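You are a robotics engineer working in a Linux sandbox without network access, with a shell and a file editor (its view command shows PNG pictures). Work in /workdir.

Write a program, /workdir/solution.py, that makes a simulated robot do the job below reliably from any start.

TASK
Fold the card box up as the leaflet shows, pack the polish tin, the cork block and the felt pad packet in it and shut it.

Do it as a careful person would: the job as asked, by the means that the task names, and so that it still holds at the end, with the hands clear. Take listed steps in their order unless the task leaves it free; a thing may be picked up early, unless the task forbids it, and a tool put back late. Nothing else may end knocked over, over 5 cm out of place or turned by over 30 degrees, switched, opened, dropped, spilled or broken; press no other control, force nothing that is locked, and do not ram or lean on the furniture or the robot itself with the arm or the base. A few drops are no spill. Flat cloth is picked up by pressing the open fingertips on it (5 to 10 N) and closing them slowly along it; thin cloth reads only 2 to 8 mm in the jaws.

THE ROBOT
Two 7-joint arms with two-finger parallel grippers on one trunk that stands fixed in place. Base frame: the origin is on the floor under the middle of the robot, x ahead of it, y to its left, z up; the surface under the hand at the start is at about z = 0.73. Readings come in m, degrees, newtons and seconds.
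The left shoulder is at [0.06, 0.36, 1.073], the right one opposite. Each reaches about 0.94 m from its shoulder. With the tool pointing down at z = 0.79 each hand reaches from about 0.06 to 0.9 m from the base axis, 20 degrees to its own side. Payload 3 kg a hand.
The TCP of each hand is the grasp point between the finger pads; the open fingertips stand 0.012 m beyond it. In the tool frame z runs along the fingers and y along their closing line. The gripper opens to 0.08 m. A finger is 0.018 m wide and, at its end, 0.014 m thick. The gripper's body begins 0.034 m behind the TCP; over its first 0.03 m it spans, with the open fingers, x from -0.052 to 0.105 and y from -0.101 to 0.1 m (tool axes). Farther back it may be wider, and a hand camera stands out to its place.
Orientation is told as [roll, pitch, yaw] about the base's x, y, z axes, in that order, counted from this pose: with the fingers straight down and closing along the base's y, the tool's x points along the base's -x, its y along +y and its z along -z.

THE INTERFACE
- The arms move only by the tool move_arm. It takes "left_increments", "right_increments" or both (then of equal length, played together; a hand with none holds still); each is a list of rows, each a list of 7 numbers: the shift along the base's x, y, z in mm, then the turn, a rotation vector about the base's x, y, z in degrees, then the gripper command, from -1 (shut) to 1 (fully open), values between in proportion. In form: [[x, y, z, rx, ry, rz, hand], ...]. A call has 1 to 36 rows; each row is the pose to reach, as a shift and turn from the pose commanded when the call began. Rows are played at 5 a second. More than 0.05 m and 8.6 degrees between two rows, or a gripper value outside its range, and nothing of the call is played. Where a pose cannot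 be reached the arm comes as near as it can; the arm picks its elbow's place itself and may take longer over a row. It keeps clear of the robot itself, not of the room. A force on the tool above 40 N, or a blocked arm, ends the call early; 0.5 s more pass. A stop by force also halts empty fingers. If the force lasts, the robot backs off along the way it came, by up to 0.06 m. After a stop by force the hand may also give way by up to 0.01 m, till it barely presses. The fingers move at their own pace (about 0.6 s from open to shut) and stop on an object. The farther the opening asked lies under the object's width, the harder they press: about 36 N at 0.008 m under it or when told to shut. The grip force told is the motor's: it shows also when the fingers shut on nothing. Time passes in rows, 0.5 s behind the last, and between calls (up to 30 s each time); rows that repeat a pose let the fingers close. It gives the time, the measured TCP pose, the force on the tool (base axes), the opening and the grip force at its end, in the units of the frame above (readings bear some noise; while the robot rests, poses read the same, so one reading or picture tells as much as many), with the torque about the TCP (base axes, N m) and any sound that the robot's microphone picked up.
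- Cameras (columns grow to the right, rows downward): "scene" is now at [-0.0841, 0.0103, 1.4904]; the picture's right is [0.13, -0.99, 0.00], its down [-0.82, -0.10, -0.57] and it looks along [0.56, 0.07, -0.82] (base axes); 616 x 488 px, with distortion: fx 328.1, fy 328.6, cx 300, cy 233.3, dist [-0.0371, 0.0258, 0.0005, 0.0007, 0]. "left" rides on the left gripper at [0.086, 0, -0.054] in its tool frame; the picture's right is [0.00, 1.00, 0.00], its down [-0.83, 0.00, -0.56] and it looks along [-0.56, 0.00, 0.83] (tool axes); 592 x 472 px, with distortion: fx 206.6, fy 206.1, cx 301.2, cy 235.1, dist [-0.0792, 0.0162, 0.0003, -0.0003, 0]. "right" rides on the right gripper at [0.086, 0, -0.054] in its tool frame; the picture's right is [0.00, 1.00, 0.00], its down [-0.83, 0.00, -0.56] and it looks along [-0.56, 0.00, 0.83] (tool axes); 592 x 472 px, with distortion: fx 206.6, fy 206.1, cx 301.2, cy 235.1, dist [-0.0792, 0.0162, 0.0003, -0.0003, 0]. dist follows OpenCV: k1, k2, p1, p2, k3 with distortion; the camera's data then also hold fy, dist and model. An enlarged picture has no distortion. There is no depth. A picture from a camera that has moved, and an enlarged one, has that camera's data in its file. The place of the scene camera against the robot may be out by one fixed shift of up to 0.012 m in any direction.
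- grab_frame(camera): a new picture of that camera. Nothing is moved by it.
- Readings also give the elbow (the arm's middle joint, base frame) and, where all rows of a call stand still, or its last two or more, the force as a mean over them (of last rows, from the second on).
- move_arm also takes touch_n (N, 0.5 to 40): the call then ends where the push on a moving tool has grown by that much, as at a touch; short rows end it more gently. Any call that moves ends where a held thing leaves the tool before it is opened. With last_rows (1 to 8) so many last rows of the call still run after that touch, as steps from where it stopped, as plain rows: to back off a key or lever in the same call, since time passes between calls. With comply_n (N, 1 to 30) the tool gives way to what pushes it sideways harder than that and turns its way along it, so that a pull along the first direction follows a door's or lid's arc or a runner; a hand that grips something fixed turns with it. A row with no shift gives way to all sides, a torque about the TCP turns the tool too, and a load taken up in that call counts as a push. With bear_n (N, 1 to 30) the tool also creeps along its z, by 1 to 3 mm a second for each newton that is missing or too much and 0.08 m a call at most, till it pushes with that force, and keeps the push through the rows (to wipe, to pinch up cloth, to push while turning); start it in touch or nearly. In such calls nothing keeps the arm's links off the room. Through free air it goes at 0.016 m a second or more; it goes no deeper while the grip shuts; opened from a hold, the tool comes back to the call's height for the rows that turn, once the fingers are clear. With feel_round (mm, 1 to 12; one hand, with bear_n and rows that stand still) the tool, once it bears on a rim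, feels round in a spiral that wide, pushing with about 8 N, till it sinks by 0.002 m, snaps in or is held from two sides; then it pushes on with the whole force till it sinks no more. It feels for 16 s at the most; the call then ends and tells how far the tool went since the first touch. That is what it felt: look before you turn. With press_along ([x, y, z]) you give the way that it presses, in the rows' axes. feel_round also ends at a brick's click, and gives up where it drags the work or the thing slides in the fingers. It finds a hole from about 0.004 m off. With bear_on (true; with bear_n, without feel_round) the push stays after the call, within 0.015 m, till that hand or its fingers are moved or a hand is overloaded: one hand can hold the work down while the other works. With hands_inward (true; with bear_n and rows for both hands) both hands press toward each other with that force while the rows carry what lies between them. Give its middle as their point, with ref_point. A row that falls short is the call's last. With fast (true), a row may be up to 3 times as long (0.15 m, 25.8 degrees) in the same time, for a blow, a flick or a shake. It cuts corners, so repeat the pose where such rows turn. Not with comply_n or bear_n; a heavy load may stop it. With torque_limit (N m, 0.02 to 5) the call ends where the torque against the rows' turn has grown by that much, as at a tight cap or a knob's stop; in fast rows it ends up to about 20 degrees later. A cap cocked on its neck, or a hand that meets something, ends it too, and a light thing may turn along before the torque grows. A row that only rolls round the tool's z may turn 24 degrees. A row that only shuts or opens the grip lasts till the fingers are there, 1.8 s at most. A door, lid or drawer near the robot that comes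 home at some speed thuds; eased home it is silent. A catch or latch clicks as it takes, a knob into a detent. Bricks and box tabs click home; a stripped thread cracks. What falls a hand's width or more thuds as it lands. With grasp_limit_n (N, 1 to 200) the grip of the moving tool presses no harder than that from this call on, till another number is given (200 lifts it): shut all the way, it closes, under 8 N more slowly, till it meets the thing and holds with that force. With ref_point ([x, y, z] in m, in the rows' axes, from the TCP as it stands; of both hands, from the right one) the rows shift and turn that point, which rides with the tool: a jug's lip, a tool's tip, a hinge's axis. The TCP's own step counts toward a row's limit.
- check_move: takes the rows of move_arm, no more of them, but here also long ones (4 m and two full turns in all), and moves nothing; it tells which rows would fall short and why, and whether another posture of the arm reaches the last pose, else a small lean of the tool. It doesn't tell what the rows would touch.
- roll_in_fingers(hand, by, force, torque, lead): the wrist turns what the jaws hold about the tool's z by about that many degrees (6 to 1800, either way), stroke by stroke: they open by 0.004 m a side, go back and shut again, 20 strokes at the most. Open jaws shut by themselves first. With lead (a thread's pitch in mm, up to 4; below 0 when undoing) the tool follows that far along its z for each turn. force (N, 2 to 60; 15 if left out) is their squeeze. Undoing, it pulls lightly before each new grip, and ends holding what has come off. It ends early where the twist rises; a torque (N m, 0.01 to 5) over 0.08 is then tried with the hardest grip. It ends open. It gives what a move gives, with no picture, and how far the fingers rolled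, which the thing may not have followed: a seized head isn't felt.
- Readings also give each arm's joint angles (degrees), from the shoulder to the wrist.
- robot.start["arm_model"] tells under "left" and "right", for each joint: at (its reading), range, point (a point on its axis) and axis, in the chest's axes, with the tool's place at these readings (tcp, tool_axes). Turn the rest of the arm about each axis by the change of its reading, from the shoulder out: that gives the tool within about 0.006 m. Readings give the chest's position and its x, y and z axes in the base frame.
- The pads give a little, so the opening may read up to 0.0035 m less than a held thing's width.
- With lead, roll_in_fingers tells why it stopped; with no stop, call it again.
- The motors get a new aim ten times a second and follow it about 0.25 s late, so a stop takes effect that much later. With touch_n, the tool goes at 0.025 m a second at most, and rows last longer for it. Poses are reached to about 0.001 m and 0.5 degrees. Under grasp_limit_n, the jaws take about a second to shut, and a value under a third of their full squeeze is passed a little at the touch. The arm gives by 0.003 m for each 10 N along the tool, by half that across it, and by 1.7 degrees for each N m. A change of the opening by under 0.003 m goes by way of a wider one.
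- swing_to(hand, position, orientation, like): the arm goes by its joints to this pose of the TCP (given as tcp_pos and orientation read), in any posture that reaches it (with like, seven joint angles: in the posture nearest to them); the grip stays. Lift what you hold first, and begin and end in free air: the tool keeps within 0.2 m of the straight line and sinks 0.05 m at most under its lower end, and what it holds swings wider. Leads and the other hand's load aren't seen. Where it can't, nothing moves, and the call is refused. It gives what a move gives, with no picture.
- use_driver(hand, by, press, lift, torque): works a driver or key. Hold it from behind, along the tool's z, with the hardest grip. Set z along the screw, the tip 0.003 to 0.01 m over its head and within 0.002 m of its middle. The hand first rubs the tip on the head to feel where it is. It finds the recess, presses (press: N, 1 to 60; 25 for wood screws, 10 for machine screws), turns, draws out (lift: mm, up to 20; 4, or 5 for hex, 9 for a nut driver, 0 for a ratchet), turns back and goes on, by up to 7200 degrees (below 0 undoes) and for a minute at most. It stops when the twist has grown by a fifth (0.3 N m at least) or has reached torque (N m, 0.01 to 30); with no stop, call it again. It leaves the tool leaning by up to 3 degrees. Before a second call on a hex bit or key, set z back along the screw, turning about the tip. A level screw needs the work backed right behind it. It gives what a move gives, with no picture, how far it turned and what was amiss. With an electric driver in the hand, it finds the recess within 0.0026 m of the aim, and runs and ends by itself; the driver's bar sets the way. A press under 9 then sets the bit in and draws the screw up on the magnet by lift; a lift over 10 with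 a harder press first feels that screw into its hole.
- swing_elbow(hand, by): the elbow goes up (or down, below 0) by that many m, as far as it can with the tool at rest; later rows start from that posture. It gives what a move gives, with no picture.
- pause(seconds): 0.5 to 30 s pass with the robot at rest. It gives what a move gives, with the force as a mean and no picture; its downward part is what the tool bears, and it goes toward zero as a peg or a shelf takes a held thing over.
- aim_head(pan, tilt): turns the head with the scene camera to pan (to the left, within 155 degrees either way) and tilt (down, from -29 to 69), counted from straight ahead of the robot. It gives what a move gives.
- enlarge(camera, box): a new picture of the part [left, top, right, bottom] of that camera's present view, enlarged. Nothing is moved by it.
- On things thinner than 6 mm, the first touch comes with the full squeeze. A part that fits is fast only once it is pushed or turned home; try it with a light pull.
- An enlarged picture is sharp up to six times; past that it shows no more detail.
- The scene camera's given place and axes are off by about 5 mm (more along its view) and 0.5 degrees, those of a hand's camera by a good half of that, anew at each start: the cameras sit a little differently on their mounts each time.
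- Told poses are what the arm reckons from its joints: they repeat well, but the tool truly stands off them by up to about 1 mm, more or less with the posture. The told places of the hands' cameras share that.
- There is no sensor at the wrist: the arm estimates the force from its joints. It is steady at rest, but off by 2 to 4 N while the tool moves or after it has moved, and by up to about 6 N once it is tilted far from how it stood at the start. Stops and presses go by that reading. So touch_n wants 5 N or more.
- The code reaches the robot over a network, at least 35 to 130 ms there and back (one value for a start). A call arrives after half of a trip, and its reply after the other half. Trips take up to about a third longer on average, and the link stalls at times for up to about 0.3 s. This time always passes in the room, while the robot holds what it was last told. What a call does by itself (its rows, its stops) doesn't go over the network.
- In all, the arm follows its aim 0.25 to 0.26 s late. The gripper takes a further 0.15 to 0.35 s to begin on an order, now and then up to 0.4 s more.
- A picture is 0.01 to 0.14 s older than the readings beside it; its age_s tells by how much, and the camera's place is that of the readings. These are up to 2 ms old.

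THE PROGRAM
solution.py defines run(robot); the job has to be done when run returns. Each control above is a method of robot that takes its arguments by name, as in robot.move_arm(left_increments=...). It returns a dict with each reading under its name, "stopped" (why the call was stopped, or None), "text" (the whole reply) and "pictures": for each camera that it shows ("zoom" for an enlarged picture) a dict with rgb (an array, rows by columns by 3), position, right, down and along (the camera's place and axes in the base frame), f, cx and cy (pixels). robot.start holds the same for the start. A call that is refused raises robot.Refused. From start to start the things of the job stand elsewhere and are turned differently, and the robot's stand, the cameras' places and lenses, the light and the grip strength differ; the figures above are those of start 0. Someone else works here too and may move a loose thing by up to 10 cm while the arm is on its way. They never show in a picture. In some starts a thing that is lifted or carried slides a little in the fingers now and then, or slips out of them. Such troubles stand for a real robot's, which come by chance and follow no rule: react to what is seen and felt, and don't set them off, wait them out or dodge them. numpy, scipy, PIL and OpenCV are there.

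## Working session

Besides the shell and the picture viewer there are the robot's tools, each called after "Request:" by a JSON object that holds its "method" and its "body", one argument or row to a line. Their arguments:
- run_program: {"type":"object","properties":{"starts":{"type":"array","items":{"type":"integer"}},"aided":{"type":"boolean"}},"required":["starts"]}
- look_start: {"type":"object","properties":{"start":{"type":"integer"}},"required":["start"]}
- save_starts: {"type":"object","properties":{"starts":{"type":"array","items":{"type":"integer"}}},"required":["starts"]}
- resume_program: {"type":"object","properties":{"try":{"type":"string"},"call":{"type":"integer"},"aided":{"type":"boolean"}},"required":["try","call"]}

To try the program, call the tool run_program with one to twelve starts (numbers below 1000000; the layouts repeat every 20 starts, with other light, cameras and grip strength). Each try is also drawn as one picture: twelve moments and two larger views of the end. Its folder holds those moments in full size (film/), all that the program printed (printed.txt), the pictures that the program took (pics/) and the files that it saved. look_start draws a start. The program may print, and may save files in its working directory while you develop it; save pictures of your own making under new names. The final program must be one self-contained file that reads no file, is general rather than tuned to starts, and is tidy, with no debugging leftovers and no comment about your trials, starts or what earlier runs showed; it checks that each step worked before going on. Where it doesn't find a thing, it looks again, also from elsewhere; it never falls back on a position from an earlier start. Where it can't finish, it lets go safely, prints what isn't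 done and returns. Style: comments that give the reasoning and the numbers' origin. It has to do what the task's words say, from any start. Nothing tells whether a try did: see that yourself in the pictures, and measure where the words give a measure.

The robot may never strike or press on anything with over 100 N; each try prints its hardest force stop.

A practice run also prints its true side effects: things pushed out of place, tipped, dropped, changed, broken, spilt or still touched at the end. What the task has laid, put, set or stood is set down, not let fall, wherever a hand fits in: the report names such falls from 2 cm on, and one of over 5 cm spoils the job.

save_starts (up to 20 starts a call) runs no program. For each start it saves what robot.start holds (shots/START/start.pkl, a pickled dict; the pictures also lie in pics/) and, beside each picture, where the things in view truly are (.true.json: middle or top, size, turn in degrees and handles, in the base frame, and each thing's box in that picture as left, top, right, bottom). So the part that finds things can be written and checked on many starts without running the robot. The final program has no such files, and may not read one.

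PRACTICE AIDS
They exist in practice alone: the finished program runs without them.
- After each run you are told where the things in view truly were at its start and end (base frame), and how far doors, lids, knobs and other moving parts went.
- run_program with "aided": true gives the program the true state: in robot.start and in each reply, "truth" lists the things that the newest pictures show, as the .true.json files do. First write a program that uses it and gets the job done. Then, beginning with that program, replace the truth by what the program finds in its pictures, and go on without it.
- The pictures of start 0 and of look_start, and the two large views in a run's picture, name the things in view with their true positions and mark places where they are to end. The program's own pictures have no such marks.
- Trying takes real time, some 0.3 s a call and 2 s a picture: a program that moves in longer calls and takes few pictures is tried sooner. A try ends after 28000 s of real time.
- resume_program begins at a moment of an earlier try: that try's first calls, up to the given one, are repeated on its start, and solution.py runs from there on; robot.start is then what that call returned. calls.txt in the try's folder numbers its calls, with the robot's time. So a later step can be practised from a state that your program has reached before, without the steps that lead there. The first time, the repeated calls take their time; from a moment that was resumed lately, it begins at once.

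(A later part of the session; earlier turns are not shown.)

```bash
cd /workdir; cat dev/p2.py dev/p3.py
```

```text
# ---------------------------------------------------------------------------- pictures

class View:
    """One picture of a hand camera, without the parts that show the robot."""

    def __init__(self, hand, picture=None):
        if picture is None:
            picture = hand.bot.robot.grab_frame(camera=hand.name)['pictures'][hand.name]
        self.hand = hand
        self.rgb = cv2.GaussianBlur(picture['rgb'].astype(np.float32), (0, 0), 0.7)
        self.told_place = 1000 * np.array(picture['position'])
        self.told_axes = np.array([picture['right'], picture['down'], picture['along']]).T
        self.focal = vec(picture['f'], picture.get('fy', picture['f']))
        self.centre = vec(picture['cx'], picture['cy'])
        self.lens = np.array(picture.get('dist', np.zeros(5)), float)
        # Red less blue is about 85 on card and under 25 on the table, paper and robot.
        self.warmth = self.rgb[..., 0] - self.rgb[..., 2]
        self.clear = self.robot_mask() == 0
        red, green, blue = np.moveaxis(self.rgb + 3, -1, 0)
        self.tan = (self.warmth > 0.105 * (red + green + blue)) & (red > green) & (red > 50)

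    def camera(self, mount=None):
        mount = self.hand.mount if mount is None else mount
        return self.told_place + self.told_axes @ mount[:3], self.told_axes @ turn(mount[3:])

    def project(self, points, mount=None):
        """Pixels of base-frame points; what is beside or behind the camera lands far outside."""
        place, axes = self.camera(mount)
        seen = (points - place) @ axes
        flat = seen[..., :2] / np.maximum(seen[..., 2:], 1)
        x, y = flat[..., 0], flat[..., 1]
        square = np.minimum(x * x + y * y, 4.5)    # the picture's corners lie within this
        k1, k2, p1, p2 = self.lens[:4]
        gain = 1 + k1 * square + k2 * square ** 2
        skew = np.stack([2 * p1 * x * y + p2 * (square + 2 * x * x),
                         2 * p2 * x * y + p1 * (square + 2 * y * y)], -1)
        bent = flat * gain[..., None] + np.clip(skew, -0.01, 0.01)
        return np.clip(bent * self.focal + self.centre, -5000, 5000)

    def in_front(self, points):
        way = points - self.told_place
        return way @ self.told_axes[:, 2] > 0.35 * np.linalg.norm(way, axis=-1)

    def sample(self, image, pixels):
        """Values of an image of this view at a table of pixels; 0 outside the picture."""
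        return cv2.remap(np.asarray(image, np.float32), np.float32(pixels), None, cv2.INTER_LINEAR)

    def paint(self, mask, points):
        """Fill the outline of a convex body."""
        if len(points):
            hull = cv2.convexHull(np.int32(np.round(8 * self.project(points))))
            cv2.fillConvexPoly(mask, hull, 1, shift=3)

    def robot_mask(self):
        bot, mask = self.hand.bot, np.zeros(self.warmth.shape, np.uint8)
        place, axes = self.camera()
        position, tool = self.hand.measured()
        for side in (1, -1):
            self.paint(mask, ((FINGER + self.hand.width / 2 * V) * [1, side, 1]) @ tool.T + position)
        mask[int(self.centre[1] + 0.66 * self.focal[1]):] = 1    # the palm begins 34 degrees down
        other = bot.other(self.hand)
        balls = np.vstack([self.hand.arm.balls(self.hand.joints)[:-5], other.arm.balls(other.joints)])
        others = other.points()[::3]
        ring = np.array([[cos(a), sin(a)] for a in range(0, 360, 30)])
        for *middle, radius in np.vstack([balls + [0, 0, 0, 12], np.c_[others, np.full(len(others), 13)]]):
            way = middle - place
            far = np.linalg.norm(way)
            if way @ axes[:, 2] > max(0.35 * far, radius):
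                across = np.linalg.svd(way[None])[2][1:]
                self.paint(mask, middle + ring @ across * radius * far / np.sqrt(far ** 2 - radius ** 2))
        mask[[0, -1]] = mask[:, [0, -1]] = 1
        return cv2.dilate(mask, np.ones((7, 7), np.uint8))

    def tints(self):
        """Log ratios red/blue and red/green, and the brightness, each against the card's."""
        ratio = (self.rgb + 3) / (self.hand.card_colour + 3)
        return np.log(ratio[..., 0] / ratio[..., 2]), np.log(ratio[..., 0] / ratio[..., 1]), ratio.mean(-1)

    def table(self):
        """Pixels of the bare table: grey and about half as bright as the card."""
        red_blue, red_green, brightness = self.tints()
        return (brightness < 0.72) & (abs(red_blue + 0.3) < 0.3) & (abs(red_green + 0.08) < 0.14)

    def paper(self):
        red_blue, red_green, brightness = self.tints()
        return (brightness > 0.8) & (abs(red_blue + 0.4) < 0.2) & (abs(red_green + 0.14) < 0.12)

    def card(self):
        """Pixels of the card's colour, lit or shaded."""
        return self.tan


CELL = 5    # of the map of the table
MAP = np.stack(np.meshgrid(np.arange(150.0, 1050, CELL), np.arange(-850.0, 900, CELL), [TABLE_Z],
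                           indexing='ij'), -1)[:, :, 0]


def table_map(views, test):
    """For each cell the share of the views that see it in which test holds, and if any does."""
    votes, seen = np.zeros((2, *MAP.shape[:2]), np.float32)
    for view in views:
        pixels = view.project(MAP)
        clear = view.sample(view.clear, pixels) > 0.99
        votes += clear * view.sample(test(view), pixels)
        seen += clear
    return votes / np.maximum(seen, 1), seen > 0


# ---------------------------------------------------------------------------- the box

# Sizes of the blank, measured in pictures of it. The card is 3 thick and bends about its middle.
CARD = 3.0
SIDE_U, WALL_V, LID_V, FLAP_V, WING_U = 86.5, 91.6, 139.6, 312.5, 82.0
EAR_V, WALL_HEIGHT = 88.3, 48.0
RIM_V, RIM_Z = -88.0, 53.0    # the top of the rolled front wall


def panels():
    """Name: (parent, point of the crease, its axis, outline when flat); parents come first."""
    def both(*half):
        return list(half) + [(-u, v) for u, v in reversed(half)]

    table = {'base': (None, (0, WALL_V), -U, both((SIDE_U, -WALL_V), (SIDE_U, WALL_V))),
             'front wall': ('base', (0, -WALL_V), -U, both((88, -WALL_V), (88, -139.7))),
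             'wall top': ('front wall', (0, -139.7), -U, both((86, -139.7), (86, -146.5))),
             'inner wall': ('wall top', (0, -146.5), -U, both((84, -146.5), (81, -192.5))),
             'back wall': (None, (0, WALL_V), U, both((87, WALL_V), (87, LID_V))),
             'lid': ('back wall', (0, LID_V), U, both((WING_U, LID_V), (WING_U, FLAP_V))),
             'flap': ('lid', (0, FLAP_V), U, both((77, FLAP_V), (65.5, 352)))}
    for s, name in ((1, 'far'), (-1, 'near')):
        for part, parent, crease, axis, outline in (
                ('side', 'base', (SIDE_U, 0), -s * V,
                 [(SIDE_U, -EAR_V), (135, -EAR_V), (135, EAR_V), (SIDE_U, EAR_V)]),
                ('front ear', name + ' side', (0, -EAR_V), -U,
                 [(89.5, -EAR_V), (89.5, -148.5), (122, -148.5), (132.5, -128), (132.5, -EAR_V)]),
                ('back ear', name + ' side', (0, EAR_V), U,
                 [(89.5, EAR_V), (89.5, 142.5), (122, 142.5), (132.5, 123), (132.5, EAR_V)]),
                ('wing', 'lid', (WING_U, 0), -s * V,
                 [(WING_U, 145), (90, 146.5), (98.5, 152), (106.5, 161), (114.5, 173.5), (122, 189),
                  (122, 290), (WING_U, 304)]),
                ('tab', 'inner wall', (0, -192.5), -U,
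                 [(31, -192.5), (31, -195.5), (64, -195.5), (64, -192.5)])):
            table[f'{name} {part}'] = (parent, (s * crease[0], crease[1]), axis,
                                       [(s * u, v) for u, v in outline])
    return {name: (parent, vec(*crease, CARD / 2), axis, np.c_[outline, np.zeros(len(outline))])
            for name, (parent, crease, axis, outline) in table.items()}


PANELS = panels()


def rim_samples(spacing=5):
    """Points round every panel, away from its corners: panel number, place, direction."""
    rows = []
    for number, (_, _, _, outline) in enumerate(PANELS.values()):
        for one, other in zip(outline, np.roll(outline, -1, 0)):
            length = np.linalg.norm(other - one)
            count = int((length - 4) / spacing)
            for along in length / 2 + spacing * (np.arange(count) - (count - 1) / 2):
                rows.append((number, one + (other - one) * along / length, (other - one) / length))
    return [np.array(column) for column in zip(*rows)]


RIM_PANEL, RIM_POINT, RIM_WAY = rim_samples()


class Box:
    """Where the box is and how far each panel is folded.

    The base and the back wall both count from the table: either may rise about their crease.
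    """

    def __init__(self, frame, angles=None):
        self.frame, self.angles = frame, dict.fromkeys(PANELS, 0.0) | (angles or {})

    def changed(self, angles):
        return Box(self.frame, self.angles | angles)

    def placings(self):
        """For each panel the rotation and shift from the flat blank to the base frame."""
        placed = {None: (self.frame.axes, self.frame.origin)}
        for name, (parent, crease, axis, _) in PANELS.items():
            rotation, shift = placed[parent]
            fold = turn(axis * self.angles[name])
            placed[name] = (rotation @ fold, rotation @ (crease - fold @ crease) + shift)
        return [np.array(column) for column in zip(*[placed[name] for name in PANELS])]

    def place(self, panel, points):
        rotations, shifts = self.placings()
        return np.einsum('nij,nj->ni', rotations[panel], points) + shifts[panel]

    def points(self):
        """Points all over the panels."""
        clouds = []
        for (_, _, _, outline), rotation, shift in zip(PANELS.values(), *self.placings()):
            low, high = outline.min(0), outline.max(0)
            clouds.append(skin((low[0], high[0]), (low[1], high[1]), (0, CARD)) @ rotation.T + shift)
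        return np.vstack(clouds)

    def drawing(self, view):
        """For each pixel the number, from 1, of the highest panel that it shows."""
        faces = []
        for (_, _, _, outline), rotation, shift in zip(PANELS.values(), *self.placings()):
            # Edges bend in the wide lens, so they are drawn in pieces.
            rim = np.linspace(outline, np.roll(outline, -1, 0), 6, axis=1).reshape(-1, 3)
            faces.append((rim + vec(0, CARD / 2, CARD)[:, None, None] * Z) @ rotation.T + shift)
        numbers = np.zeros(view.clear.shape, np.uint8)
        for number in sorted(range(len(faces)), key=lambda one: faces[one][..., 2].mean()):
            for pixels in view.project(faces[number]):
                cv2.fillPoly(numbers, [np.int32(np.round(8 * pixels))], number + 1, shift=3)
        return numbers

    def silhouette(self, view):
        return np.uint8(self.drawing(view) > 0)

    def edges(self, view, reach):
        """Find the card's outline within reach mm of where this model has it.

        Returns panel number and place of each sample, its normal in the picture and the pixel found.
        """
        mask = self.silhouette(view)
        under, over, ahead = [view.project(self.place(RIM_PANEL, RIM_POINT + shift))
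                              for shift in (0, CARD * Z, RIM_WAY)]
        way = ahead - under
        scale = np.linalg.norm(way, axis=1, keepdims=True) + 1e-6
        normal = way[:, ::-1] * [1, -1] / scale
        probe = view.sample(mask, (under + over)[:, None] / 2 + normal[:, None] * vec(-4, 4)[:, None])
        normal *= np.where(probe[:, 1:] > probe[:, :1], -1, 1)
        top = ((over - under) * normal).sum(1) > 0    # which face's rim is the outer one
        pixel = np.where(top[:, None], over, under)
        across = pixel[:, None] + normal[:, None] * vec(-4, -2, 2, 4)[:, None]
        keep = (np.all(view.sample(mask, across).round() == [1, 1, 0, 0], 1)
                & np.all(view.sample(view.clear, across) > 0.99, 1) & (scale[:, 0] > 0.2))
        panel, point = RIM_PANEL[keep], (RIM_POINT + top[:, None] * CARD * Z)[keep]
        pixel, normal = pixel[keep], normal[keep]
        if not len(panel):
            return panel, point, normal, pixel
        depth = np.linalg.norm(self.place(panel, point) - view.told_place, axis=1)
        span = np.clip(reach * view.focal[0] / depth, 2, 30)
        steps = np.arange(-33, 33.1, 0.5)
        line = pixel[:, None] + normal[:, None] * steps[:, None]
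        along = normal[:, None, ::-1] * [1, -1]
        profile = np.mean([view.sample(view.warmth, line + k * along) for k in (-1, 0, 1)], 0)
        drop = (profile[:, :-4] - profile[:, 4:]) * (view.sample(view.clear, line)[:, 2:-2] > 0.99)
        steps, rows = steps[2:-2], np.arange(len(panel))
        # A crease or a shadow is a step too, but only the outline has no card behind it.
        bare = view.sample(view.card(), line + 3 * normal[:, None])[:, 2:-2] < 0.5
        best = np.argmax(drop * bare * (abs(steps) <= span[:, None]), 1).clip(3, len(steps) - 4)
        near = best[:, None] + np.arange(-3, 4)
        weight = np.maximum(drop[rows[:, None], near] - 0.5 * drop[rows, best, None], 0) + 1e-6
        offset = (weight * steps[near]).sum(1) / weight.sum(1)
        good = (drop[rows, best] > 12) & bare[rows, best] & (abs(offset) <= span)
        return panel[good], point[good], normal[good], (pixel + normal * offset[:, None])[good]

    def fitted(self, views, names=(), reaches=(14, 8, 4, 2.5), calibrate=False):
        """This box moved, and the named panels turned, so that its outline fits the views.

        With calibrate, the cameras' places on the hands are fitted as well.
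        """
        hands = [hand for hand in views[0].hand.bot.hands if calibrate]
        # How far each unknown may be off: the cameras by about 3 mm and 0.3 degrees.
        spread = np.r_[20, 20, 5, np.full(len(names), 6), np.tile([3, 3, 3, 0.3, 0.3, 0.3], len(hands))]
        unknown = np.zeros(len(spread))

        def model(x):
            turned = {name: self.angles[name] + change for name, change in zip(names, x[3:])}
            return Box(self.frame.moved(*x[:3]), self.angles | turned)

        def mounts(x):
            return dict(zip(hands, x[3 + len(names):].reshape(-1, 6)))

        def misses(x, found):
            box = model(x)
            return np.concatenate([
                ((view.project(box.place(panel, point), mounts(x).get(view.hand)) - pixel) * normal).sum(1)
                for view, (panel, point, normal, pixel) in zip(views, found)])

        for reach in reaches:
            found = [model(unknown).edges(view, reach) for view in views]
            for _ in range(3):
                miss = misses(unknown, found)
                slope = np.array([misses(unknown + 0.01 * step, found) - miss
                                  for step in np.eye(len(unknown))]).T / 0.01
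                weight = 1 / (1 + (miss / max(0.6, reach / 4)) ** 2)
                normal = slope.T * weight @ slope + np.diag(spread ** -2.0)
                unknown -= np.linalg.solve(normal, slope.T * weight @ miss + unknown / spread ** 2)
            for hand, mount in mounts(unknown).items():
                hand.mount = mount.copy()
        box = model(unknown)
        box.support = int((abs(misses(unknown, found)) < 1).sum())    # samples that agree
        box.doubt = np.sqrt(np.diag(np.linalg.inv(normal)))
        return box

    def mismatch(self, views):
        """The number of pixels that speak against this model.

        Those in which card is where it has none, or the reverse, and those that are not of
        their panel's shade: an upright panel is about a quarter darker than a level one.
        """
        count = 0
        for view in views:
            numbers, card = self.drawing(view), view.card()
            count += ((numbers > 0) != card)[view.clear].sum()
            both = (numbers > 0) & card & view.clear
            numbers, shade = numbers[both], np.log(view.rgb[both, 1] + 3)
            usual = np.bincount(numbers, shade) / np.maximum(1, np.bincount(numbers))
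            count += np.minimum(1, ((shade - usual[numbers]) / 0.25) ** 2).sum()
        return count


def find_blank(views):
    """The flat blank: its outline is tried on the table map in every direction, then fitted."""
    card, seen = table_map(views, View.card)
    half = 76    # cells: the blank reaches 360 mm from the middle of its base
    evidence = cv2.copyMakeBorder((2 * card - 1) * seen, *[half] * 4, cv2.BORDER_CONSTANT, value=0)
    best = (-np.inf,)
    for heading in range(0, 360, 3):
        shape = np.zeros((2 * half + 1,) * 2, np.float32)
        for _, _, _, outline in PANELS.values():
            cells = (outline @ turn(heading * Z).T)[:, 1::-1] / CELL + half
            cv2.fillPoly(shape, [np.int32(np.round(8 * cells))], 1, shift=3)
        pattern = 2 * shape - cv2.dilate(shape, np.ones((9, 9), np.uint8))
        score = cv2.matchTemplate(np.float32(evidence), pattern, cv2.TM_CCORR) / shape.sum()
        best = max(best, (score.max(), heading, *np.unravel_index(score.argmax(), score.shape)))
    score, heading, row, column = best
    if score < 0.7:
        return None
    mirror = 1 if cos(heading) >= 0 else -1
    return Box(Frame(*MAP[row, column, :2], (heading + 90) % 180 - 90, mirror)).fitted(views)


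# ---------------------------------------------------------------------------- things and room

class Thing:
    """One of the things to pack, lying flat; yaw is that of its long side."""

    def __init__(self, name, size, colour, spot):
        self.name, self.size, self.colour = name, vec(*size), colour
        self.spot = vec(*spot)    # its u, v in the box
        self.round = size[0] == size[1]
        self.radius = size[0] / 2 if self.round else np.hypot(*size[:2]) / 2
        self.frame = None

    def corners(self, frame):
        """Of what shows its colour; the side of the tin mirrors the dark table."""
        if self.round:
            points = [(cos(a) / 2, sin(a) / 2, z) for a in range(0, 360, 20) for z in (0.8, 1)]
        else:
            points = [(x, y, z) for x in (-0.5, 0.5) for y in (-0.5, 0.5) for z in (0, 1)]
        return frame.to_base(points * self.size)

    def points(self, frame=None):
        points = skin(*zip(self.size * [-0.5, -0.5, 0], self.size * [0.5, 0.5, 1]), 5)
        if self.round:
            points[:, :2] /= np.maximum(1, np.linalg.norm(points[:, :2], axis=1) / self.radius)[:, None]
        return (frame or self.frame).to_base(points)

    def find(self, views, known, near=None):
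        """Look for a patch of the right colour and size that has only table or card round it.

        known are the points of other bodies, which are left out of the pictures.
        """
        rows, columns = np.mgrid[-13:14, -13:14]
        away = CELL * np.hypot(rows, columns)
        disc, ring = [np.float32(part / part.sum()) for part in (away < 22, abs(away - 56) < 8)]
        # Near a known place, or anywhere within the arms' reach.
        middle, radius = (vec(350, 0), 730) if near is None else (near[:2], 150)
        within, found = np.linalg.norm(MAP[..., :2] - middle, axis=2) < radius, []
        for view in views:
            taken = np.zeros(view.clear.shape, np.uint8)
            for points in known:
                view.paint(taken, points[view.in_front(points)])
            pixels, own = view.project(MAP + 15 * Z), self.colour(view) & (taken == 0)
            foreign = (~(view.table() | view.card()) | own) & (taken == 0)
            inside, outside, seen = [cv2.filter2D(view.sample(image & view.clear, pixels), -1, kernel)
                                     for image, kernel in ((own, disc), (foreign, ring), (True, ring))]
            score = (inside - 1.5 * outside / (seen + 1e-3)) * (seen > 0.5) * within
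            for _ in range(3):
                if score.max() < 0.55:
                    break
                guess = MAP.reshape(-1, 3)[score.argmax()]
                cover, frame = self.fit(view, own, guess)
                if cover > 0.3:    # of two good views the nearer one is the better
                    far = np.linalg.norm(guess - view.told_place)
                    found.append((score.max() + cover - far / 1000, frame))
                score[np.linalg.norm(MAP - guess, axis=2) < 60] = 0
        if found:
            best = max(found, key=lambda one: one[0])[1]
            self.frame = Frame(best.x, best.y, 0 if self.round else (best.yaw + 90) % 180 - 90)
        return bool(found)

    def fit(self, view, own, guess):
        """Shift and turn the thing until its outline covers the pixels of its own colour best."""
        gain = (2.0 * own - 1) * view.clear

        def cover(pose):
            mask = np.zeros(gain.shape, np.uint8)
            view.paint(mask, self.corners(Frame(*pose)))
            return gain[mask > 0].mean() if mask.any() else -1

        pose = max((vec(*guess[:2], yaw) for yaw in range(-90, 90, 15)), key=cover)
        for step in (6, 6, 3, 3, 1.5, 1.5):
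            for way in np.eye(3)[:2 if self.round else 3]:
                # The best fit is a plateau where the patch is a little small: take its middle.
                tries = pose + step * np.arange(-2, 3)[:, None] * way
                covers = np.array([cover(one) for one in tries])
                pose = tries[covers > covers.max() - 0.015].mean(0)
        return cover(pose), Frame(*pose)


def closed(mask, size=7):
    """Fill in print and highlights."""
    return cv2.morphologyEx(np.uint8(mask), cv2.MORPH_CLOSE, np.ones((size, size), np.uint8)) > 0


# Each threshold lies about halfway between the thing's tint and that of the table or the card.
def cork_colour(view):
    red_blue, red_green, brightness = view.tints()
    return closed((red_blue + 2 * red_green > 0.17) & (brightness > 0.12), 3)


def packet_colour(view):
    return closed(view.tints()[0] < -0.85, 15)


def tin_colour(view):
    """Green, or white where the lid glares and at the rim."""
    red_blue, red_green, brightness = view.tints()
    shiny = (red_blue < -0.25) & (brightness > 0.75)
    return closed((red_green < -0.3) | shiny) & ~packet_colour(view)


def learn_colours(views, box):
    """Note the card's colour in each camera, from pixels that are not overexposed."""
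    for hand in {view.hand for view in views}:
        pixels = np.vstack([view.rgb[(cv2.erode(box.silhouette(view), np.ones((7, 7))) > 0) & view.clear]
                            for view in views if view.hand is hand])
        sound = pixels[pixels[:, 0] <= max(245, np.percentile(pixels[:, 0], 15))]
        tint = np.median(sound / sound[:, 2:], axis=0)
        hand.card_colour = np.float32(tint * np.median(pixels[:, 2]))


def find_leaflet(views):
    """Points on the leaflet, a tent 420 wide, 265 high and 193 deep that stands behind the work."""
    paper, _ = table_map(views, lambda view: closed(view.paper(), 25))
    paper[abs(MAP[..., 1]) > 550] = 0    # farther out it would be out of the arms' way
    count, labels, stats, _ = cv2.connectedComponentsWithStats(np.uint8(paper > 0.6))
    if count < 2 or stats[1:, cv2.CC_STAT_AREA].max() * CELL ** 2 < 10000:
        return None
    cells = MAP[labels == 1 + stats[1:, cv2.CC_STAT_AREA].argmax()]

    # Only its foot is mapped truly: the near border along which most cells lie.
    def foot(yaw):
        local = Frame(yaw=yaw).from_base(cells)
        return local[local[:, 0] < np.percentile(local[:, 0], 0.5) + 2 * CELL]

    yaw = max(range(-50, 51), key=lambda angle: len(foot(angle)))
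    edge = foot(yaw)
    missing = max(420 - np.ptp(edge[:, 1]), 10)    # an end that is hidden may be either
    along = np.arange(edge[:, 1].min() - missing, edge[:, 1].max() + missing, 8)
    depth = np.r_[np.arange(0, 135, 3.0), np.arange(135, 193, 2.0)]
    height = np.interp(depth, [0, 135, 193], [0, 265, 0])
    points = [(edge[:, 0].min() - CELL / 2 + u, v, z) for u, z in zip(depth, height) for v in along]
    return Frame(yaw=yaw).to_base(points)


def find_wall(views):
    """The y of the wall to the left: where the table's brightness steps up all along."""
    brightness, seen = table_map(views, lambda view: np.log(view.tints()[2]))
    band, ys = abs(MAP[:, 0, 0] - 600) < 130, MAP[0, :, 1]
    steps = (brightness[band, 4:] - brightness[band, :-4]) * seen[band, 4:] * seen[band, :-4]
    steps = np.percentile(steps, 30, axis=0) * (ys[2:-2] > 480)
    return ys[2:-2][steps.argmax()] if steps.max() > 0.1 else ys[-1]
```

```bash
cd /workdir; cat dev/p4.py; cat dev/d.sh dev/mk.sh dev/shim.py tmp/lk.py dev/lg.sh dev/vt.py
```

```text
# ---------------------------------------------------------------------------- the workplace

HIGH = 220         # TCP height for swings: they may sink 50, and the open lid stands 140 high
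GRASP_Z = 7        # fingertips over a thing's bottom: in the box the palm then clears the rim by 5


class Workplace:
    """What is where, how to look at it, and how to get the blank and the things into place."""

    def __init__(self, robot):
        self.bot = Bot(robot)
        # The spots leave about 9 mm to each neighbour and to the wings and flap that come down.
        self.things = [Thing('cork block', (70, 44, 19), cork_colour, (-30, -27)),
                       Thing('felt pad packet', (66, 46, 20), packet_colour, (-30, 39)),
                       Thing('polish tin', (54, 54, 20), tin_colour, (40, 5))]
        self.box = self.leaflet = self.wall = self.bare = None
        self.front = self.back = None    # the hands at the front wall's and at the lid's end

    def set_box(self, box):
        self.box = box
        self.front, self.back = self.bot.hands[::-1] if box.frame.mirror > 0 else self.bot.hands
        for hand in self.bot.hands:
            hand.frame = box.frame

    # ------------------------------------------------------------------------ looking

    def overviews(self):
        """Pictures from high over the table, from ever more places."""
        views = []
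        for hand in self.bot.hands:
            hand.frame = ROOM
            hand.rise(HIGH)
        for places in ([(400, 230, 380), (570, 260, 360)], [(330, 380, 300), (620, 380, 330)],
                       [(300, 170, 330), (520, 170, 330)]):
            for x, y, z in places:
                for hand in self.bot.hands:
                    hand.swing((vec(x, y * hand.arm.side, z), DOWN))
                views += [View(hand) for hand in self.bot.hands]
            yield views

    def known(self, but):
        return [self.leaflet] + [thing.points() for thing in self.things if thing.frame and thing is not but]

    def survey(self):
        for views in self.overviews():
            box = find_blank(views)
            if box is None:
                continue
            learn_colours(views, box)
            self.leaflet, self.wall = find_leaflet(views), find_wall(views)
            if self.leaflet is not None and all([thing.find(views, [self.leaflet]) for thing in self.things]):
                share, seen = table_map(views, lambda view: view.table() | view.card())
                # The floor is as grey as the table: trust only what is behind the nearest thing.
                nearest = min([thing.frame.x for thing in self.things] + [box.frame.x - 60])
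                self.bare = (cv2.erode(np.uint8((share > 0.7) & seen), np.ones((15, 15))) > 0) \
                    & (MAP[..., 0] >= nearest)
                return self.set_box(box)
        raise GiveUp('the blank, the leaflet or one of the things was not found')

    def search(self, thing):
        if not any(thing.find(views, self.known(thing)) for views in self.overviews()):
            raise GiveUp(f'the {thing.name} was not found again')

    def lookout(self, hand, v=None):
        """Hold a hand over its end of the box, its camera outward and looking in."""
        hand.frame = self.box.frame
        end = -1 if hand is self.front else 1
        v = {-1: -130, 1: 240}[end] if v is None else v
        if hand.aim[0][2] < 120:
            hand.rise(130)
        hand.swing((vec(0, v, HIGH - 20), attitude(-90 * end)))

    def look(self, hands, expected=None):
        """Measure the box from where these hands are, and the panels whose angle is expected."""
        views, expected = [View(hand) for hand in hands], expected or {}
        box = self.box.changed(expected).fitted(views, reaches=(20, 10))
        for name, angle in expected.items():
            # Where the pictures do not tell angles apart, the expected one is kept.
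            lowest = -48 if 'ear' in name else 0
            tries = [box.changed({name: float(other)}) for other in [angle, *range(lowest, 126, 6)]]
            box = min(tries, key=lambda one: one.mismatch(views) + abs(one.angles[name] - angle))
        raised = [name for name in ('far side', 'near side', 'far wing', 'near wing', 'back wall', 'lid')
                  if box.angles[name] > 10]
        box = box.fitted(views, list(dict.fromkeys([*expected, *raised])), reaches=(10, 5, 2.5))
        if box.support < 40:
            raise Trouble('the box is not as expected in the pictures')
        self.set_box(box)
        return box.angles

    def calibrate(self):
        """Find the cameras' true places: an error of theirs turns with the hand, the blank does not."""
        views = []
        for yaw, z in ((90, 200), (25, 150), (-40, 190)):
            self.bot.move({self.front: [(vec(0, -110, z), attitude(yaw), 0)],
                           self.back: [(vec(0, 230, z), attitude(-yaw), 0)]})
            views += [View(hand) for hand in self.bot.hands]
        box = self.box.fitted(views).fitted(views, reaches=(8, 4, 2.5, 2), calibrate=True)
        if box.support < 400:
            raise Trouble('the blank does not fit its pictures')
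        self.set_box(box)
        for hand, v in ((self.front, -50), (self.back, 240)):
            hand.go((vec(0, v, CARD + TIP + 50), attitude(yaw_of(hand.aim[1]))))
            hand.shift(-42 * Z)
            hand.feel_level(CARD, 14)
            hand.rise(130)

    # ------------------------------------------------------------------------ room to move

    def retreat(self):
        """After any trouble: let go, lift the hands straight up and part them."""
        def lift(hand):
            if hand.width > 3 and hand.aim[0][2] < 100:
                hand.grip(min(OPEN, hand.width + 14))
            hand.rise(min(170, hand.aim[0][2] + 12), step=6)
            hand.rise(170)

        def part(hand):
            position, tool = hand.aim
            hand.go((vec(position[0], position[1] + np.clip(300 * hand.arm.side - position[1], -120, 120), HIGH), tool))

        # One arm may be in the other's way, so each has a second turn.
        for move in (lift, part, self.rest):
            waiting = list(self.bot.hands)
            for hand in self.bot.hands * 2:
                if hand in waiting:
                    hand.frame = ROOM
                    hand.sync()
                    try:
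                        move(hand)
                        waiting.remove(hand)
                    except Trouble as trouble:
                        print(f'The {hand.name} hand is not free: {trouble}')
        if self.box:
            self.set_box(self.box)

    def rest(self, hand):
        hand.frame, place = ROOM, vec(380, 330 * hand.arm.side, 320)
        if np.linalg.norm(hand.position - place) > 10:
            hand.rise(HIGH)
            hand.swing((place, DOWN))

    def obstacles(self, but):
        wall = skin((200, 1000), (self.wall, self.wall), (TABLE_Z, TABLE_Z + 700), 12)
        return cKDTree(np.vstack([*self.known(but), self.box.points(), wall]))

    @staticmethod
    def gap(obstacles, points, limit=25):
        return min(limit, obstacles.query(points, distance_upper_bound=limit)[0].min())

    def posture(self, hand, position, tool, obstacles):
        """The swivel nearest to none with which the arm reaches a pose clear of the room."""
        for swivel in (0, 20, -20, 40, -40):
            joints = hand.arm.solve(position, tool, swivel)
            if joints is not None and hand.arm.slack(joints) > 8:
                balls = hand.arm.balls(joints)
                if (obstacles.query(balls[:, :3])[0] - balls[:, 3]).min() > 15:
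                    return swivel
        return None

    def plan_grasp(self, thing, frame, obstacles, crosswise=False):
        """Hand, its yaw against the thing, swivel and opening, or None if there is no room.

        Only a grasp across the short side fits into the box; crosswise allows the other too.
        """
        yaws = range(-150, 181, 30) if thing.round else (0, 180, 90, -90)[:4 if crosswise else 2]
        for hand in sorted(self.bot.hands, key=lambda one: -one.arm.side * frame.y):
            for yaw in sorted(yaws, key=lambda one: abs((one + frame.yaw + 180) % 360 - 180)):
                width = thing.size[1] if yaw % 180 == 0 else thing.size[0]
                position, tool = frame.to_base((GRASP_Z + TIP) * Z), attitude(frame.yaw + yaw)
                for opening in (OPEN, width + 16, width + 8):
                    # 2 up: the flat blank may lie under the fingertips.
                    if opening <= OPEN and self.gap(obstacles, hand_points(position + 2 * Z, tool, opening)) > 5:
                        swivel = self.posture(hand, position, tool, obstacles)
                        if swivel is not None and hand.arm.solve(position + 160 * Z, tool, swivel) is not None:
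                            return hand, yaw, swivel, opening
                        break
        return None

    # ------------------------------------------------------------------------ picking and placing

    def take(self, thing, crosswise=False):
        """Grasp a thing where it is now. Returns the hand, which then works in the thing's frame."""
        for _ in range(4):
            planned = thing.frame
            plan = self.plan_grasp(thing, planned, self.obstacles(thing), crosswise)
            if plan is None:
                raise Trouble(f'there is no room to grasp the {thing.name}')
            hand, yaw, swivel, opening = plan
            self.rest(self.bot.other(hand))
            hand.frame, tool = planned, attitude(yaw)
            hand.rise(HIGH - 40)
            hand.swing(((HIGH - 40) * Z, tool), swivel)
            hand.go((100 * Z, tool, OPEN))
            if not thing.find([View(hand)], self.known(thing), planned.origin):
                self.search(thing)
                continue
            turned = (thing.frame.yaw - planned.yaw + 90) % 180 - 90
            if np.linalg.norm(thing.frame.origin - planned.origin) > 15 or abs(turned) > 20:
                continue
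            hand.frame = thing.frame = Frame(thing.frame.x, thing.frame.y, planned.yaw + turned)
            hand.go(*[(42 * Z, tool, opening)] * 3)
            hand.tare()
            floor = CARD if self.in_tray(thing) else 0
            if hand.go(((floor + GRASP_Z + TIP) * Z, tool), step=5, touch_n=10):
                hand.grip(0)
                # The pads give, so the width may read 3.5 less.
                if -6 < hand.width - thing.size[1 if yaw % 180 == 0 else 0] < 4:
                    return hand
                hand.grip(opening)
            hand.rise(100)
        raise Trouble(f'the {thing.name} was not grasped')

    def in_tray(self, thing):
        return self.box.angles['front wall'] > 60 and abs(self.box.frame.from_base(thing.frame.origin)).max() < 85

    def low_path(self, thing, grasp, stops, obstacles):
        """Frames and heights along which a held thing passes all else as low as it can, or None.

        Low, because a thing may slip out of the fingers.
        """
        places = [vec(stop.x, stop.y) for stop in stops]
        places = np.vstack([places[0], *[
            np.linspace(one, other, int(np.linalg.norm(other - one) / 25) + 2)[1:]
            for one, other in zip(places, places[1:])]])
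        yaws = np.interp(range(len(places)), [0, 0.6 * len(places)], [stops[0].yaw, stops[-1].yaw])
        frames = [Frame(*place, yaw) for place, yaw in zip(places, yaws)]
        load = np.vstack([hand_points(*grasp, thing.size[1])[::2], thing.points(ROOM)[::2] - ROOM.origin])
        heights = [next((z for z in range(15, 180, 10) if self.gap(obstacles, frame.to_base(load + z * Z)) > 9),
                        np.inf) for frame in frames]
        heights = [max(heights[max(0, index - 1):index + 2]) for index in range(len(heights))]
        return None if max(heights) == np.inf else list(zip(frames, heights))

    def put(self, hand, thing, routes, floor):
        """Carry the held thing along the lowest of the routes and set it down at the end."""
        start, (position, tool), width = hand.frame, hand.aim, hand.width
        grasp, obstacles = ((GRASP_Z + TIP) * Z, tool), self.obstacles(thing)
        # The hand ends with the route's yaw, whichever way it holds the thing.
        last = routes[0][-1]
        end = Frame(last.x, last.y, start.yaw + (last.yaw - yaw_of(tool) - start.yaw + 180) % 360 - 180)
        paths = [self.low_path(thing, grasp, [start, *route[:-1], end], obstacles) for route in routes]
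        if not any(paths):
            raise Trouble(f'there is no way to carry the {thing.name}')
        path = min(filter(None, paths), key=lambda one: max(z for _, z in one))
        hand.frame = ROOM
        hand.go(*[(frame.origin - ROOM.origin + grasp[0] + z * Z, frame.axes @ tool) for frame, z in path], step=30)
        hand.frame = end
        if abs(hand.width - width) > 8:
            raise Trouble(f'the {thing.name} has slipped')
        # It may have slid down in the fingers, so the floor is felt for from well above.
        hand.go((grasp[0] + min(floor + 24, path[-1][1]) * Z, tool))
        hand.tare()
        hand.go((grasp[0] + (floor - 3) * Z, tool), step=4, touch_n=6)
        hand.grip(min(OPEN, hand.width + 11))
        hand.sync()
        thing.frame = Frame(end.x, end.y, 0 if thing.round else (end.yaw + 90) % 180 - 90)
        hand.rise(130)
        if not thing.find([View(hand)], self.known(thing), end.origin):
            raise Trouble(f'the {thing.name} is not where it was put')

    def move_thing(self, thing, done, plan_routes, floor, crosswise=False):
        for _ in range(5):
            if done():
                return
            try:
                hand = self.take(thing, crosswise)
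                self.put(hand, thing, plan_routes(hand), floor)
            except Trouble as trouble:
                print(f'Moving the {thing.name}: {trouble}')
                self.retreat()
                self.search(thing)
        if not done():
            raise GiveUp(f'the {thing.name} could not be moved')

    # ------------------------------------------------------------------------ making room

    def working_place(self):
        """Square to the robot, midway between the arms, and with room for a palm behind the box."""
        mirror, leaflet = self.box.frame.mirror, cKDTree(self.leaflet)
        palms = np.array([(260, v, 35) for v in range(-190, 360, 10)])
        for x in range(530, 380, -5):
            frame = Frame(x, -110 * mirror, 0, mirror)
            if all(self.gap(leaflet, frame.to_base(palms - back * U)) > 10 for back in range(0, 200, 15)):
                return frame
        raise GiveUp('there is no room to fold the box')

    def drag_path(self, goal):
        """Frames that take the blank to goal; it first backs off the leaflet if it has to."""
        start, leaflet = self.box.frame, cKDTree(self.leaflet[self.leaflet[:, 2] < TABLE_Z + 10])
        outline = start.from_base(self.box.place(RIM_PANEL, RIM_POINT))
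        least = min(12, self.gap(leaflet, start.to_base(outline)) - 2)
        first, last = vec(start.x, start.y, start.yaw), vec(goal.x, goal.y, goal.yaw)
        for back in (0, 25, 50, 75, 100):
            middle = first - back * U
            count = int(max(abs(last - middle) / [8, 8, 2])) + 2
            path = [Frame(*pose, start.mirror) for pose in
                    [*np.linspace(first, middle, back // 8 + 1)[1:], *np.linspace(middle, last, count)[1:]]]
            if min(self.gap(leaflet, frame.to_base(outline)) for frame in path) >= least:
                break
        return path

    def in_the_way(self, goal):
        """A test of places: would a thing of that radius meet the moving blank or a low hand?"""
        outline = self.box.frame.from_base(self.box.points())[::5]
        swept = cKDTree(np.vstack([frame.to_base(outline) for frame in self.drag_path(goal)[::2]])[:, :2])

        def test(places, radius):
            u, v, _ = goal.from_base(places).T
            # Fingers work up to 35 outside the blank; leaning cameras come down behind the lid.
            low = ((abs(u) < 170 + radius) & (-245 - radius < v) & (v < 425 + radius)
                   | (abs(u) < 50 + radius) & (0 < v) & (v < 485 + radius))
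            return low | (swept.query(places[..., :2])[0] < radius + 8)
        return test

    def park(self, thing, goal):
        """Move a thing to the nearest free place, unless it is out of the way and can be grasped."""
        in_the_way = self.in_the_way(goal)

        def done():
            return (not in_the_way(thing.frame.origin, thing.radius)
                    and self.plan_grasp(thing, thing.frame, self.obstacles(thing)))

        def routes(hand):
            places, obstacles = MAP[::2, ::2][self.bare[::2, ::2]], self.obstacles(thing)
            places = places[~in_the_way(places, thing.radius + 10) & (places[:, 0] < 790)]
            for other in self.things:
                if other is not thing:
                    places = places[np.linalg.norm(places - other.frame.origin, axis=1) > 115]
            for place in sorted(places, key=lambda one: np.linalg.norm(one - thing.frame.origin)):
                position, lying = place + (GRASP_Z + TIP + 2) * Z, Frame(*place[:2], yaw_of(hand.aim[1]))
                if (self.gap(obstacles, hand_points(position + 25 * Z, DOWN, OPEN)) > 20
                        and self.gap(obstacles, thing.points(lying)) > 20
                        and self.posture(hand, position, DOWN, obstacles) == 0
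                        and self.plan_grasp(thing, lying, obstacles)):
                    return [[Frame(*place[:2])]]
            raise Trouble('there is no free place')

        self.move_thing(thing, done, routes, 0, crosswise=True)

    def refind_blank(self):
        """From over the two points by which it is dragged."""
        for hand, v in ((self.back, 240), (self.front, -60)):
            self.lookout(hand, v)
        box = find_blank([View(hand) for hand in self.bot.hands])
        self.set_box(box) if box else self.search_blank()

    def search_blank(self):
        box = next(filter(None, map(find_blank, self.overviews())), None)
        if box is None:
            raise GiveUp('the blank was not found again')
        self.set_box(box)

    def drag(self, goal):
        """Press on the blank with both hands and slide it; it follows by about 85 %."""
        start = self.box.frame
        spots = {self.front: (vec(0, -50, 0), attitude(90, -10)), self.back: (vec(0, 240, 0), attitude(-90, 10))}

        def poses(frames, z):
            return {hand: [(start.from_base(frame.to_base(on_tips(tool, spot + z * Z))),
                            start.axes.T @ frame.axes @ tool, 0) for frame in frames]
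                    for hand, (spot, tool) in spots.items()}

        self.bot.move(poses([start], 60))
        self.bot.move(poses([start], 14))
        for hand in spots:
            hand.feel_level(CARD, 20)
        beyond = goal.moved(*0.15 * vec(goal.x - start.x, goal.y - start.y, goal.yaw - start.yaw))
        path = self.drag_path(beyond)
        self.bot.move(poses([start, *path], -0.5), step=10)    # 3.5 mm into the card: 7 N
        self.bot.move(poses(path[-1:], 40), step=15)

    def make_room(self):
        goal = self.working_place()
        for _ in range(8):
            try:
                for thing in self.things:
                    self.park(thing, goal)
                before = self.box.frame
                self.refind_blank()
                frame = self.box.frame
                if np.hypot(frame.x - goal.x, frame.y - goal.y) < 9 and abs(frame.yaw) < 2:
                    return self.calibrate()
                if np.linalg.norm(frame.origin - before.origin) < 15:    # else plan anew
                    self.drag(goal)
                    self.set_box(Box(goal))
                    self.refind_blank()
            except Trouble as trouble:
                print(f'Placing the blank: {trouble}')
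                self.retreat()
                self.search_blank()
        raise GiveUp('the blank could not be brought into place')
#!/bin/bash
# d.sh [last stage] [run folder, first stage]: dev build, optionally to resume
cd /workdir
python3 - "$@" <<'P'
import sys,pickle,zlib,base64,glob
a=sys.argv[1:]; out='LAST=%s\n'%(a[0] if a else 99)
if len(a)>1:
    d=glob.glob('runs/'+a[1]+'*')[0]; st=pickle.load(open(f'{d}/state{a[2]}.pkl','rb')); print('resume',d,'call',st['n'])
    out+='RESUME=%r\n'%base64.b64encode(zlib.compress(pickle.dumps((int(a[2]),st))))
open('tmp/opts.py','w').write(out)
P
dev/mk.sh dev/shim.py dev/wrap.py tmp/opts.py
#!/bin/bash
# mk.sh [extra files]: parts + extras -> solution.py
cd /workdir; cat dev/p[0-9].py "$@" > solution.py; python3 -m py_compile solution.py


# ---- dev shim (not in the final program)
import pickle
np.set_printoptions(precision=1,suppress=True,linewidth=200)
SHORT={'right side':'Rs','left side':'Ls','right front ear':'Rfe','left front ear':'Lfe','right back ear':'Rbe','left back ear':'Lbe','front wall':'fw','wall top':'wt','inner wall':'iw','back wall':'bw','lid':'lid','right lid wing':'Rw','left lid wing':'Lw','lid flap':'fl'}
class Spy:
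    def __init__(s,r): s._r=r; s.start=r.start; s.Refused=r.Refused; s.n=0; s.last=r.start; s.seen={}; s.log=open('log.txt','w'); s.k=0
    def __getattr__(s,name):
        def f(**k):
            out=getattr(s._r,name)(**k); s.n+=1
            if name=='grab_frame':
                p=dict(out['pictures'][k['camera']]); p['rgb']=cv2.imencode('.png',p['rgb'])[1]
                pickle.dump(dict(cam=k['camera'],pic=p,truth=out.get('truth'),reply={a:b for a,b in s.last.items() if a!='pictures'},model=s.start.get('arm_model')),open('v%03d.pkl'%s.n,'wb'))
            else: s.last=out
            import inspect
            who='/'.join(x.function for x in inspect.stack(0)[1:8] if x.function not in('call','play','move','go','shift','run','main','<listcomp>','<module>','__init__','<lambda>') and x.filename==__file__)
            new={}
            for t in out.get('truth') or []:
                n=t['name']
                if n=='card box': new['box']='%d,%d,y%d,t%d'%(round(1000*t['centre'][0]),round(1000*t['centre'][1]),t['yaw'],t['tilt'])
                elif n[9:] in SHORT: new[SHORT[n[9:]]]='%d'%round(t['now'])
                elif n in('polish tin','cork block','felt pad packet'): new[n[:4]]='%d,%d,%d,y%d,t%d'%(*[round(1000*x) for x in t['centre']],t['yaw'],t['tilt'])
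            ch=' '.join('%s=%s'%(a,b) for a,b in new.items() if s.seen.get(a,'0')!=b); s.seen.update(new)
            o='%d %s %s'%(s.n,'' if name=='move_arm' else name[:4],'/'.join([w for w in who.split('/') if w not in('act','step','swing','move_thing','make_room','wait','check')][:2]))
            if name!='grab_frame':
                for h in('left','right'):
                    if h+'_increments' in k or k.get('hand')==h or name=='pause': o+=' %s(%.0f,%.0f,%.1f)'%(h[0].upper(),*(np.array(out[h+'_tcp_pos'])*1000-[0,0,730]))
                o+=' F %d,%d,%d|%d,%d,%d'%(*np.round(out['left_ft_force']),*np.round(out['right_ft_force']))
                o+=' '+' '.join(l for l in out['text'].split('\n') if 'heard' in l or 'out of reach' in l)[:160]+(' STOP '+out['stopped'][:150] if out['stopped'] else '')
                o=o.replace('stopped in row','row').replace('the force on the tool','F').split('; the commanded')[0]
                open('joints.txt','a').write('%d %s %s\n'%(s.n,out['left_joint angles'],out['right_joint angles']))
            s.log.write(o+' '+ch+'\n'); s.log.flush(); return out
        return f
import sys; sys.path.insert(0,'/workdir/dev')
from vt import *
def look(d,ns,state,exp):
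    R=Replay(d); vs=[R.view(n) for n in ns]; st=pickle.load(open(R.d+'/state%d.pkl'%state,'rb'))
    for h,x in zip(R.bot.hands,st['hands']): h.table_error,h.mount,h.card_colour,_=x
    job=S.Job.__new__(S.Job); job.bot=R.bot; job.set_box(S.Box(S.Frame(*st['box'][0]),st['box'][1]))
    V=S.View; S.View=lambda h:vs.pop(0); t=time.time()
    try: a=job.look(list(ns),exp)
    finally: S.View=V
    print(d,ns,{k:round(x) for k,x in a.items() if x},job.box.frame.origin,round(job.box.frame.yaw,1),job.box.support,'%.1fs'%(time.time()-t)); return job
if __name__=='__main__':
    E={'far front ear':84,'near front ear':84}
    look('033_start0',(140,141),4,E); look('033_start14',(257,258),4,E); look('033_start0',(121,122),4,E); look('033_start0',(164,165),5,{'front wall':40})
#!/bin/bash
# lg.sh run from to : log of stages from..to
sed -n "/^== $2 /,/^== $(( ${3:-$2}+1 )) /p" /workdir/runs/$1/log.txt | grep -v ' grab \| lookout/\| rise/\| let_go' | cut -c1-${4:-200}
# offline helpers: load the parts, fake a robot from a saved start
import sys,pickle,json,glob,time,numpy as np,cv2,types
np.set_printoptions(precision=1,suppress=True,linewidth=200)
src=''.join(open(f).read() for f in sorted(glob.glob('/workdir/dev/p[0-9].py')))
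open('/workdir/tmp/prog.py','w').write(src); sys.path.insert(0,'/workdir/tmp')
import prog as S
def truth(i):
    T={}
    for c in ('scene','left','right'):
        for t in json.load(open(f'/workdir/shots/{i%20}/pics/000_{c}.true.json'))['things']: T[t['name']]=t
    return T
def shot(i):
    d=pickle.load(open(f'/workdir/shots/{i}/start.pkl','rb'))
    bot=S.Bot(types.SimpleNamespace(start=d))
    return bot,[S.View(h,d['pictures'][h.name]) for h in bot.hands]
def draw(v,box=None,sc=1):
    im=v.rgb.clip(0,255).astype('u1')[...,::-1].copy(); im[~v.clear]//=2
    im=cv2.resize(im,None,fx=sc,fy=sc,interpolation=cv2.INTER_CUBIC)
    if box is not None:
        pn,pt,n,px=box.edges(v,3)
        for p in v.project(box.place(S.RIM_PANEL,S.RIM_POINT+[0,0,3])): cv2.circle(im,tuple(np.int32((p+.5)*sc)),0,(255,0,0),-1)
        for p in px: cv2.circle(im,tuple(np.int32((p+.5)*sc)),1 if sc>1 else 0,(0,0,255),-1)
    return im
def mont(ims,cols,sc=1,out='/workdir/tmp/m.png'):
    ims=[cv2.resize(i,None,fx=sc,fy=sc,interpolation=cv2.INTER_AREA) for i in ims]
    while len(ims)%cols: ims.append(ims[0]*0)
    cv2.imwrite(out,np.vstack([np.hstack(ims[i:i+cols]) for i in range(0,len(ims),cols)]))
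class Replay:
    """views of a run folder"""
    def __init__(s,d):
        s.d=d if '/' in d else glob.glob('/workdir/runs/'+d)[0]; s.files=sorted(glob.glob(s.d+'/v*.pkl'),key=lambda f:int(f.split('/v')[-1][:-4])); s.bot=None
    def view(s,f):
        if isinstance(f,int): f=s.d+'/v%03d.pkl'%f
        r=pickle.load(open(f,'rb')); r['pic']['rgb']=cv2.imdecode(r['pic']['rgb'],1)
        if s.bot is None:
            st=dict(r['reply']); st['arm_model']=r['model'] or pickle.load(open('/workdir/shots/18/start.pkl','rb'))['arm_model']; s.bot=S.Bot(types.SimpleNamespace(start=st))
        s.bot.reply=r['reply']; v=S.View(getattr(s.bot,r['cam']),r['pic']); v.truth={t['name']:t for t in r['truth'] or []}; v.n=f.split('/v')[-1][:-4]; return v
    def views(s,n=None): return [s.view(f) for f in s.files[:n]]
```

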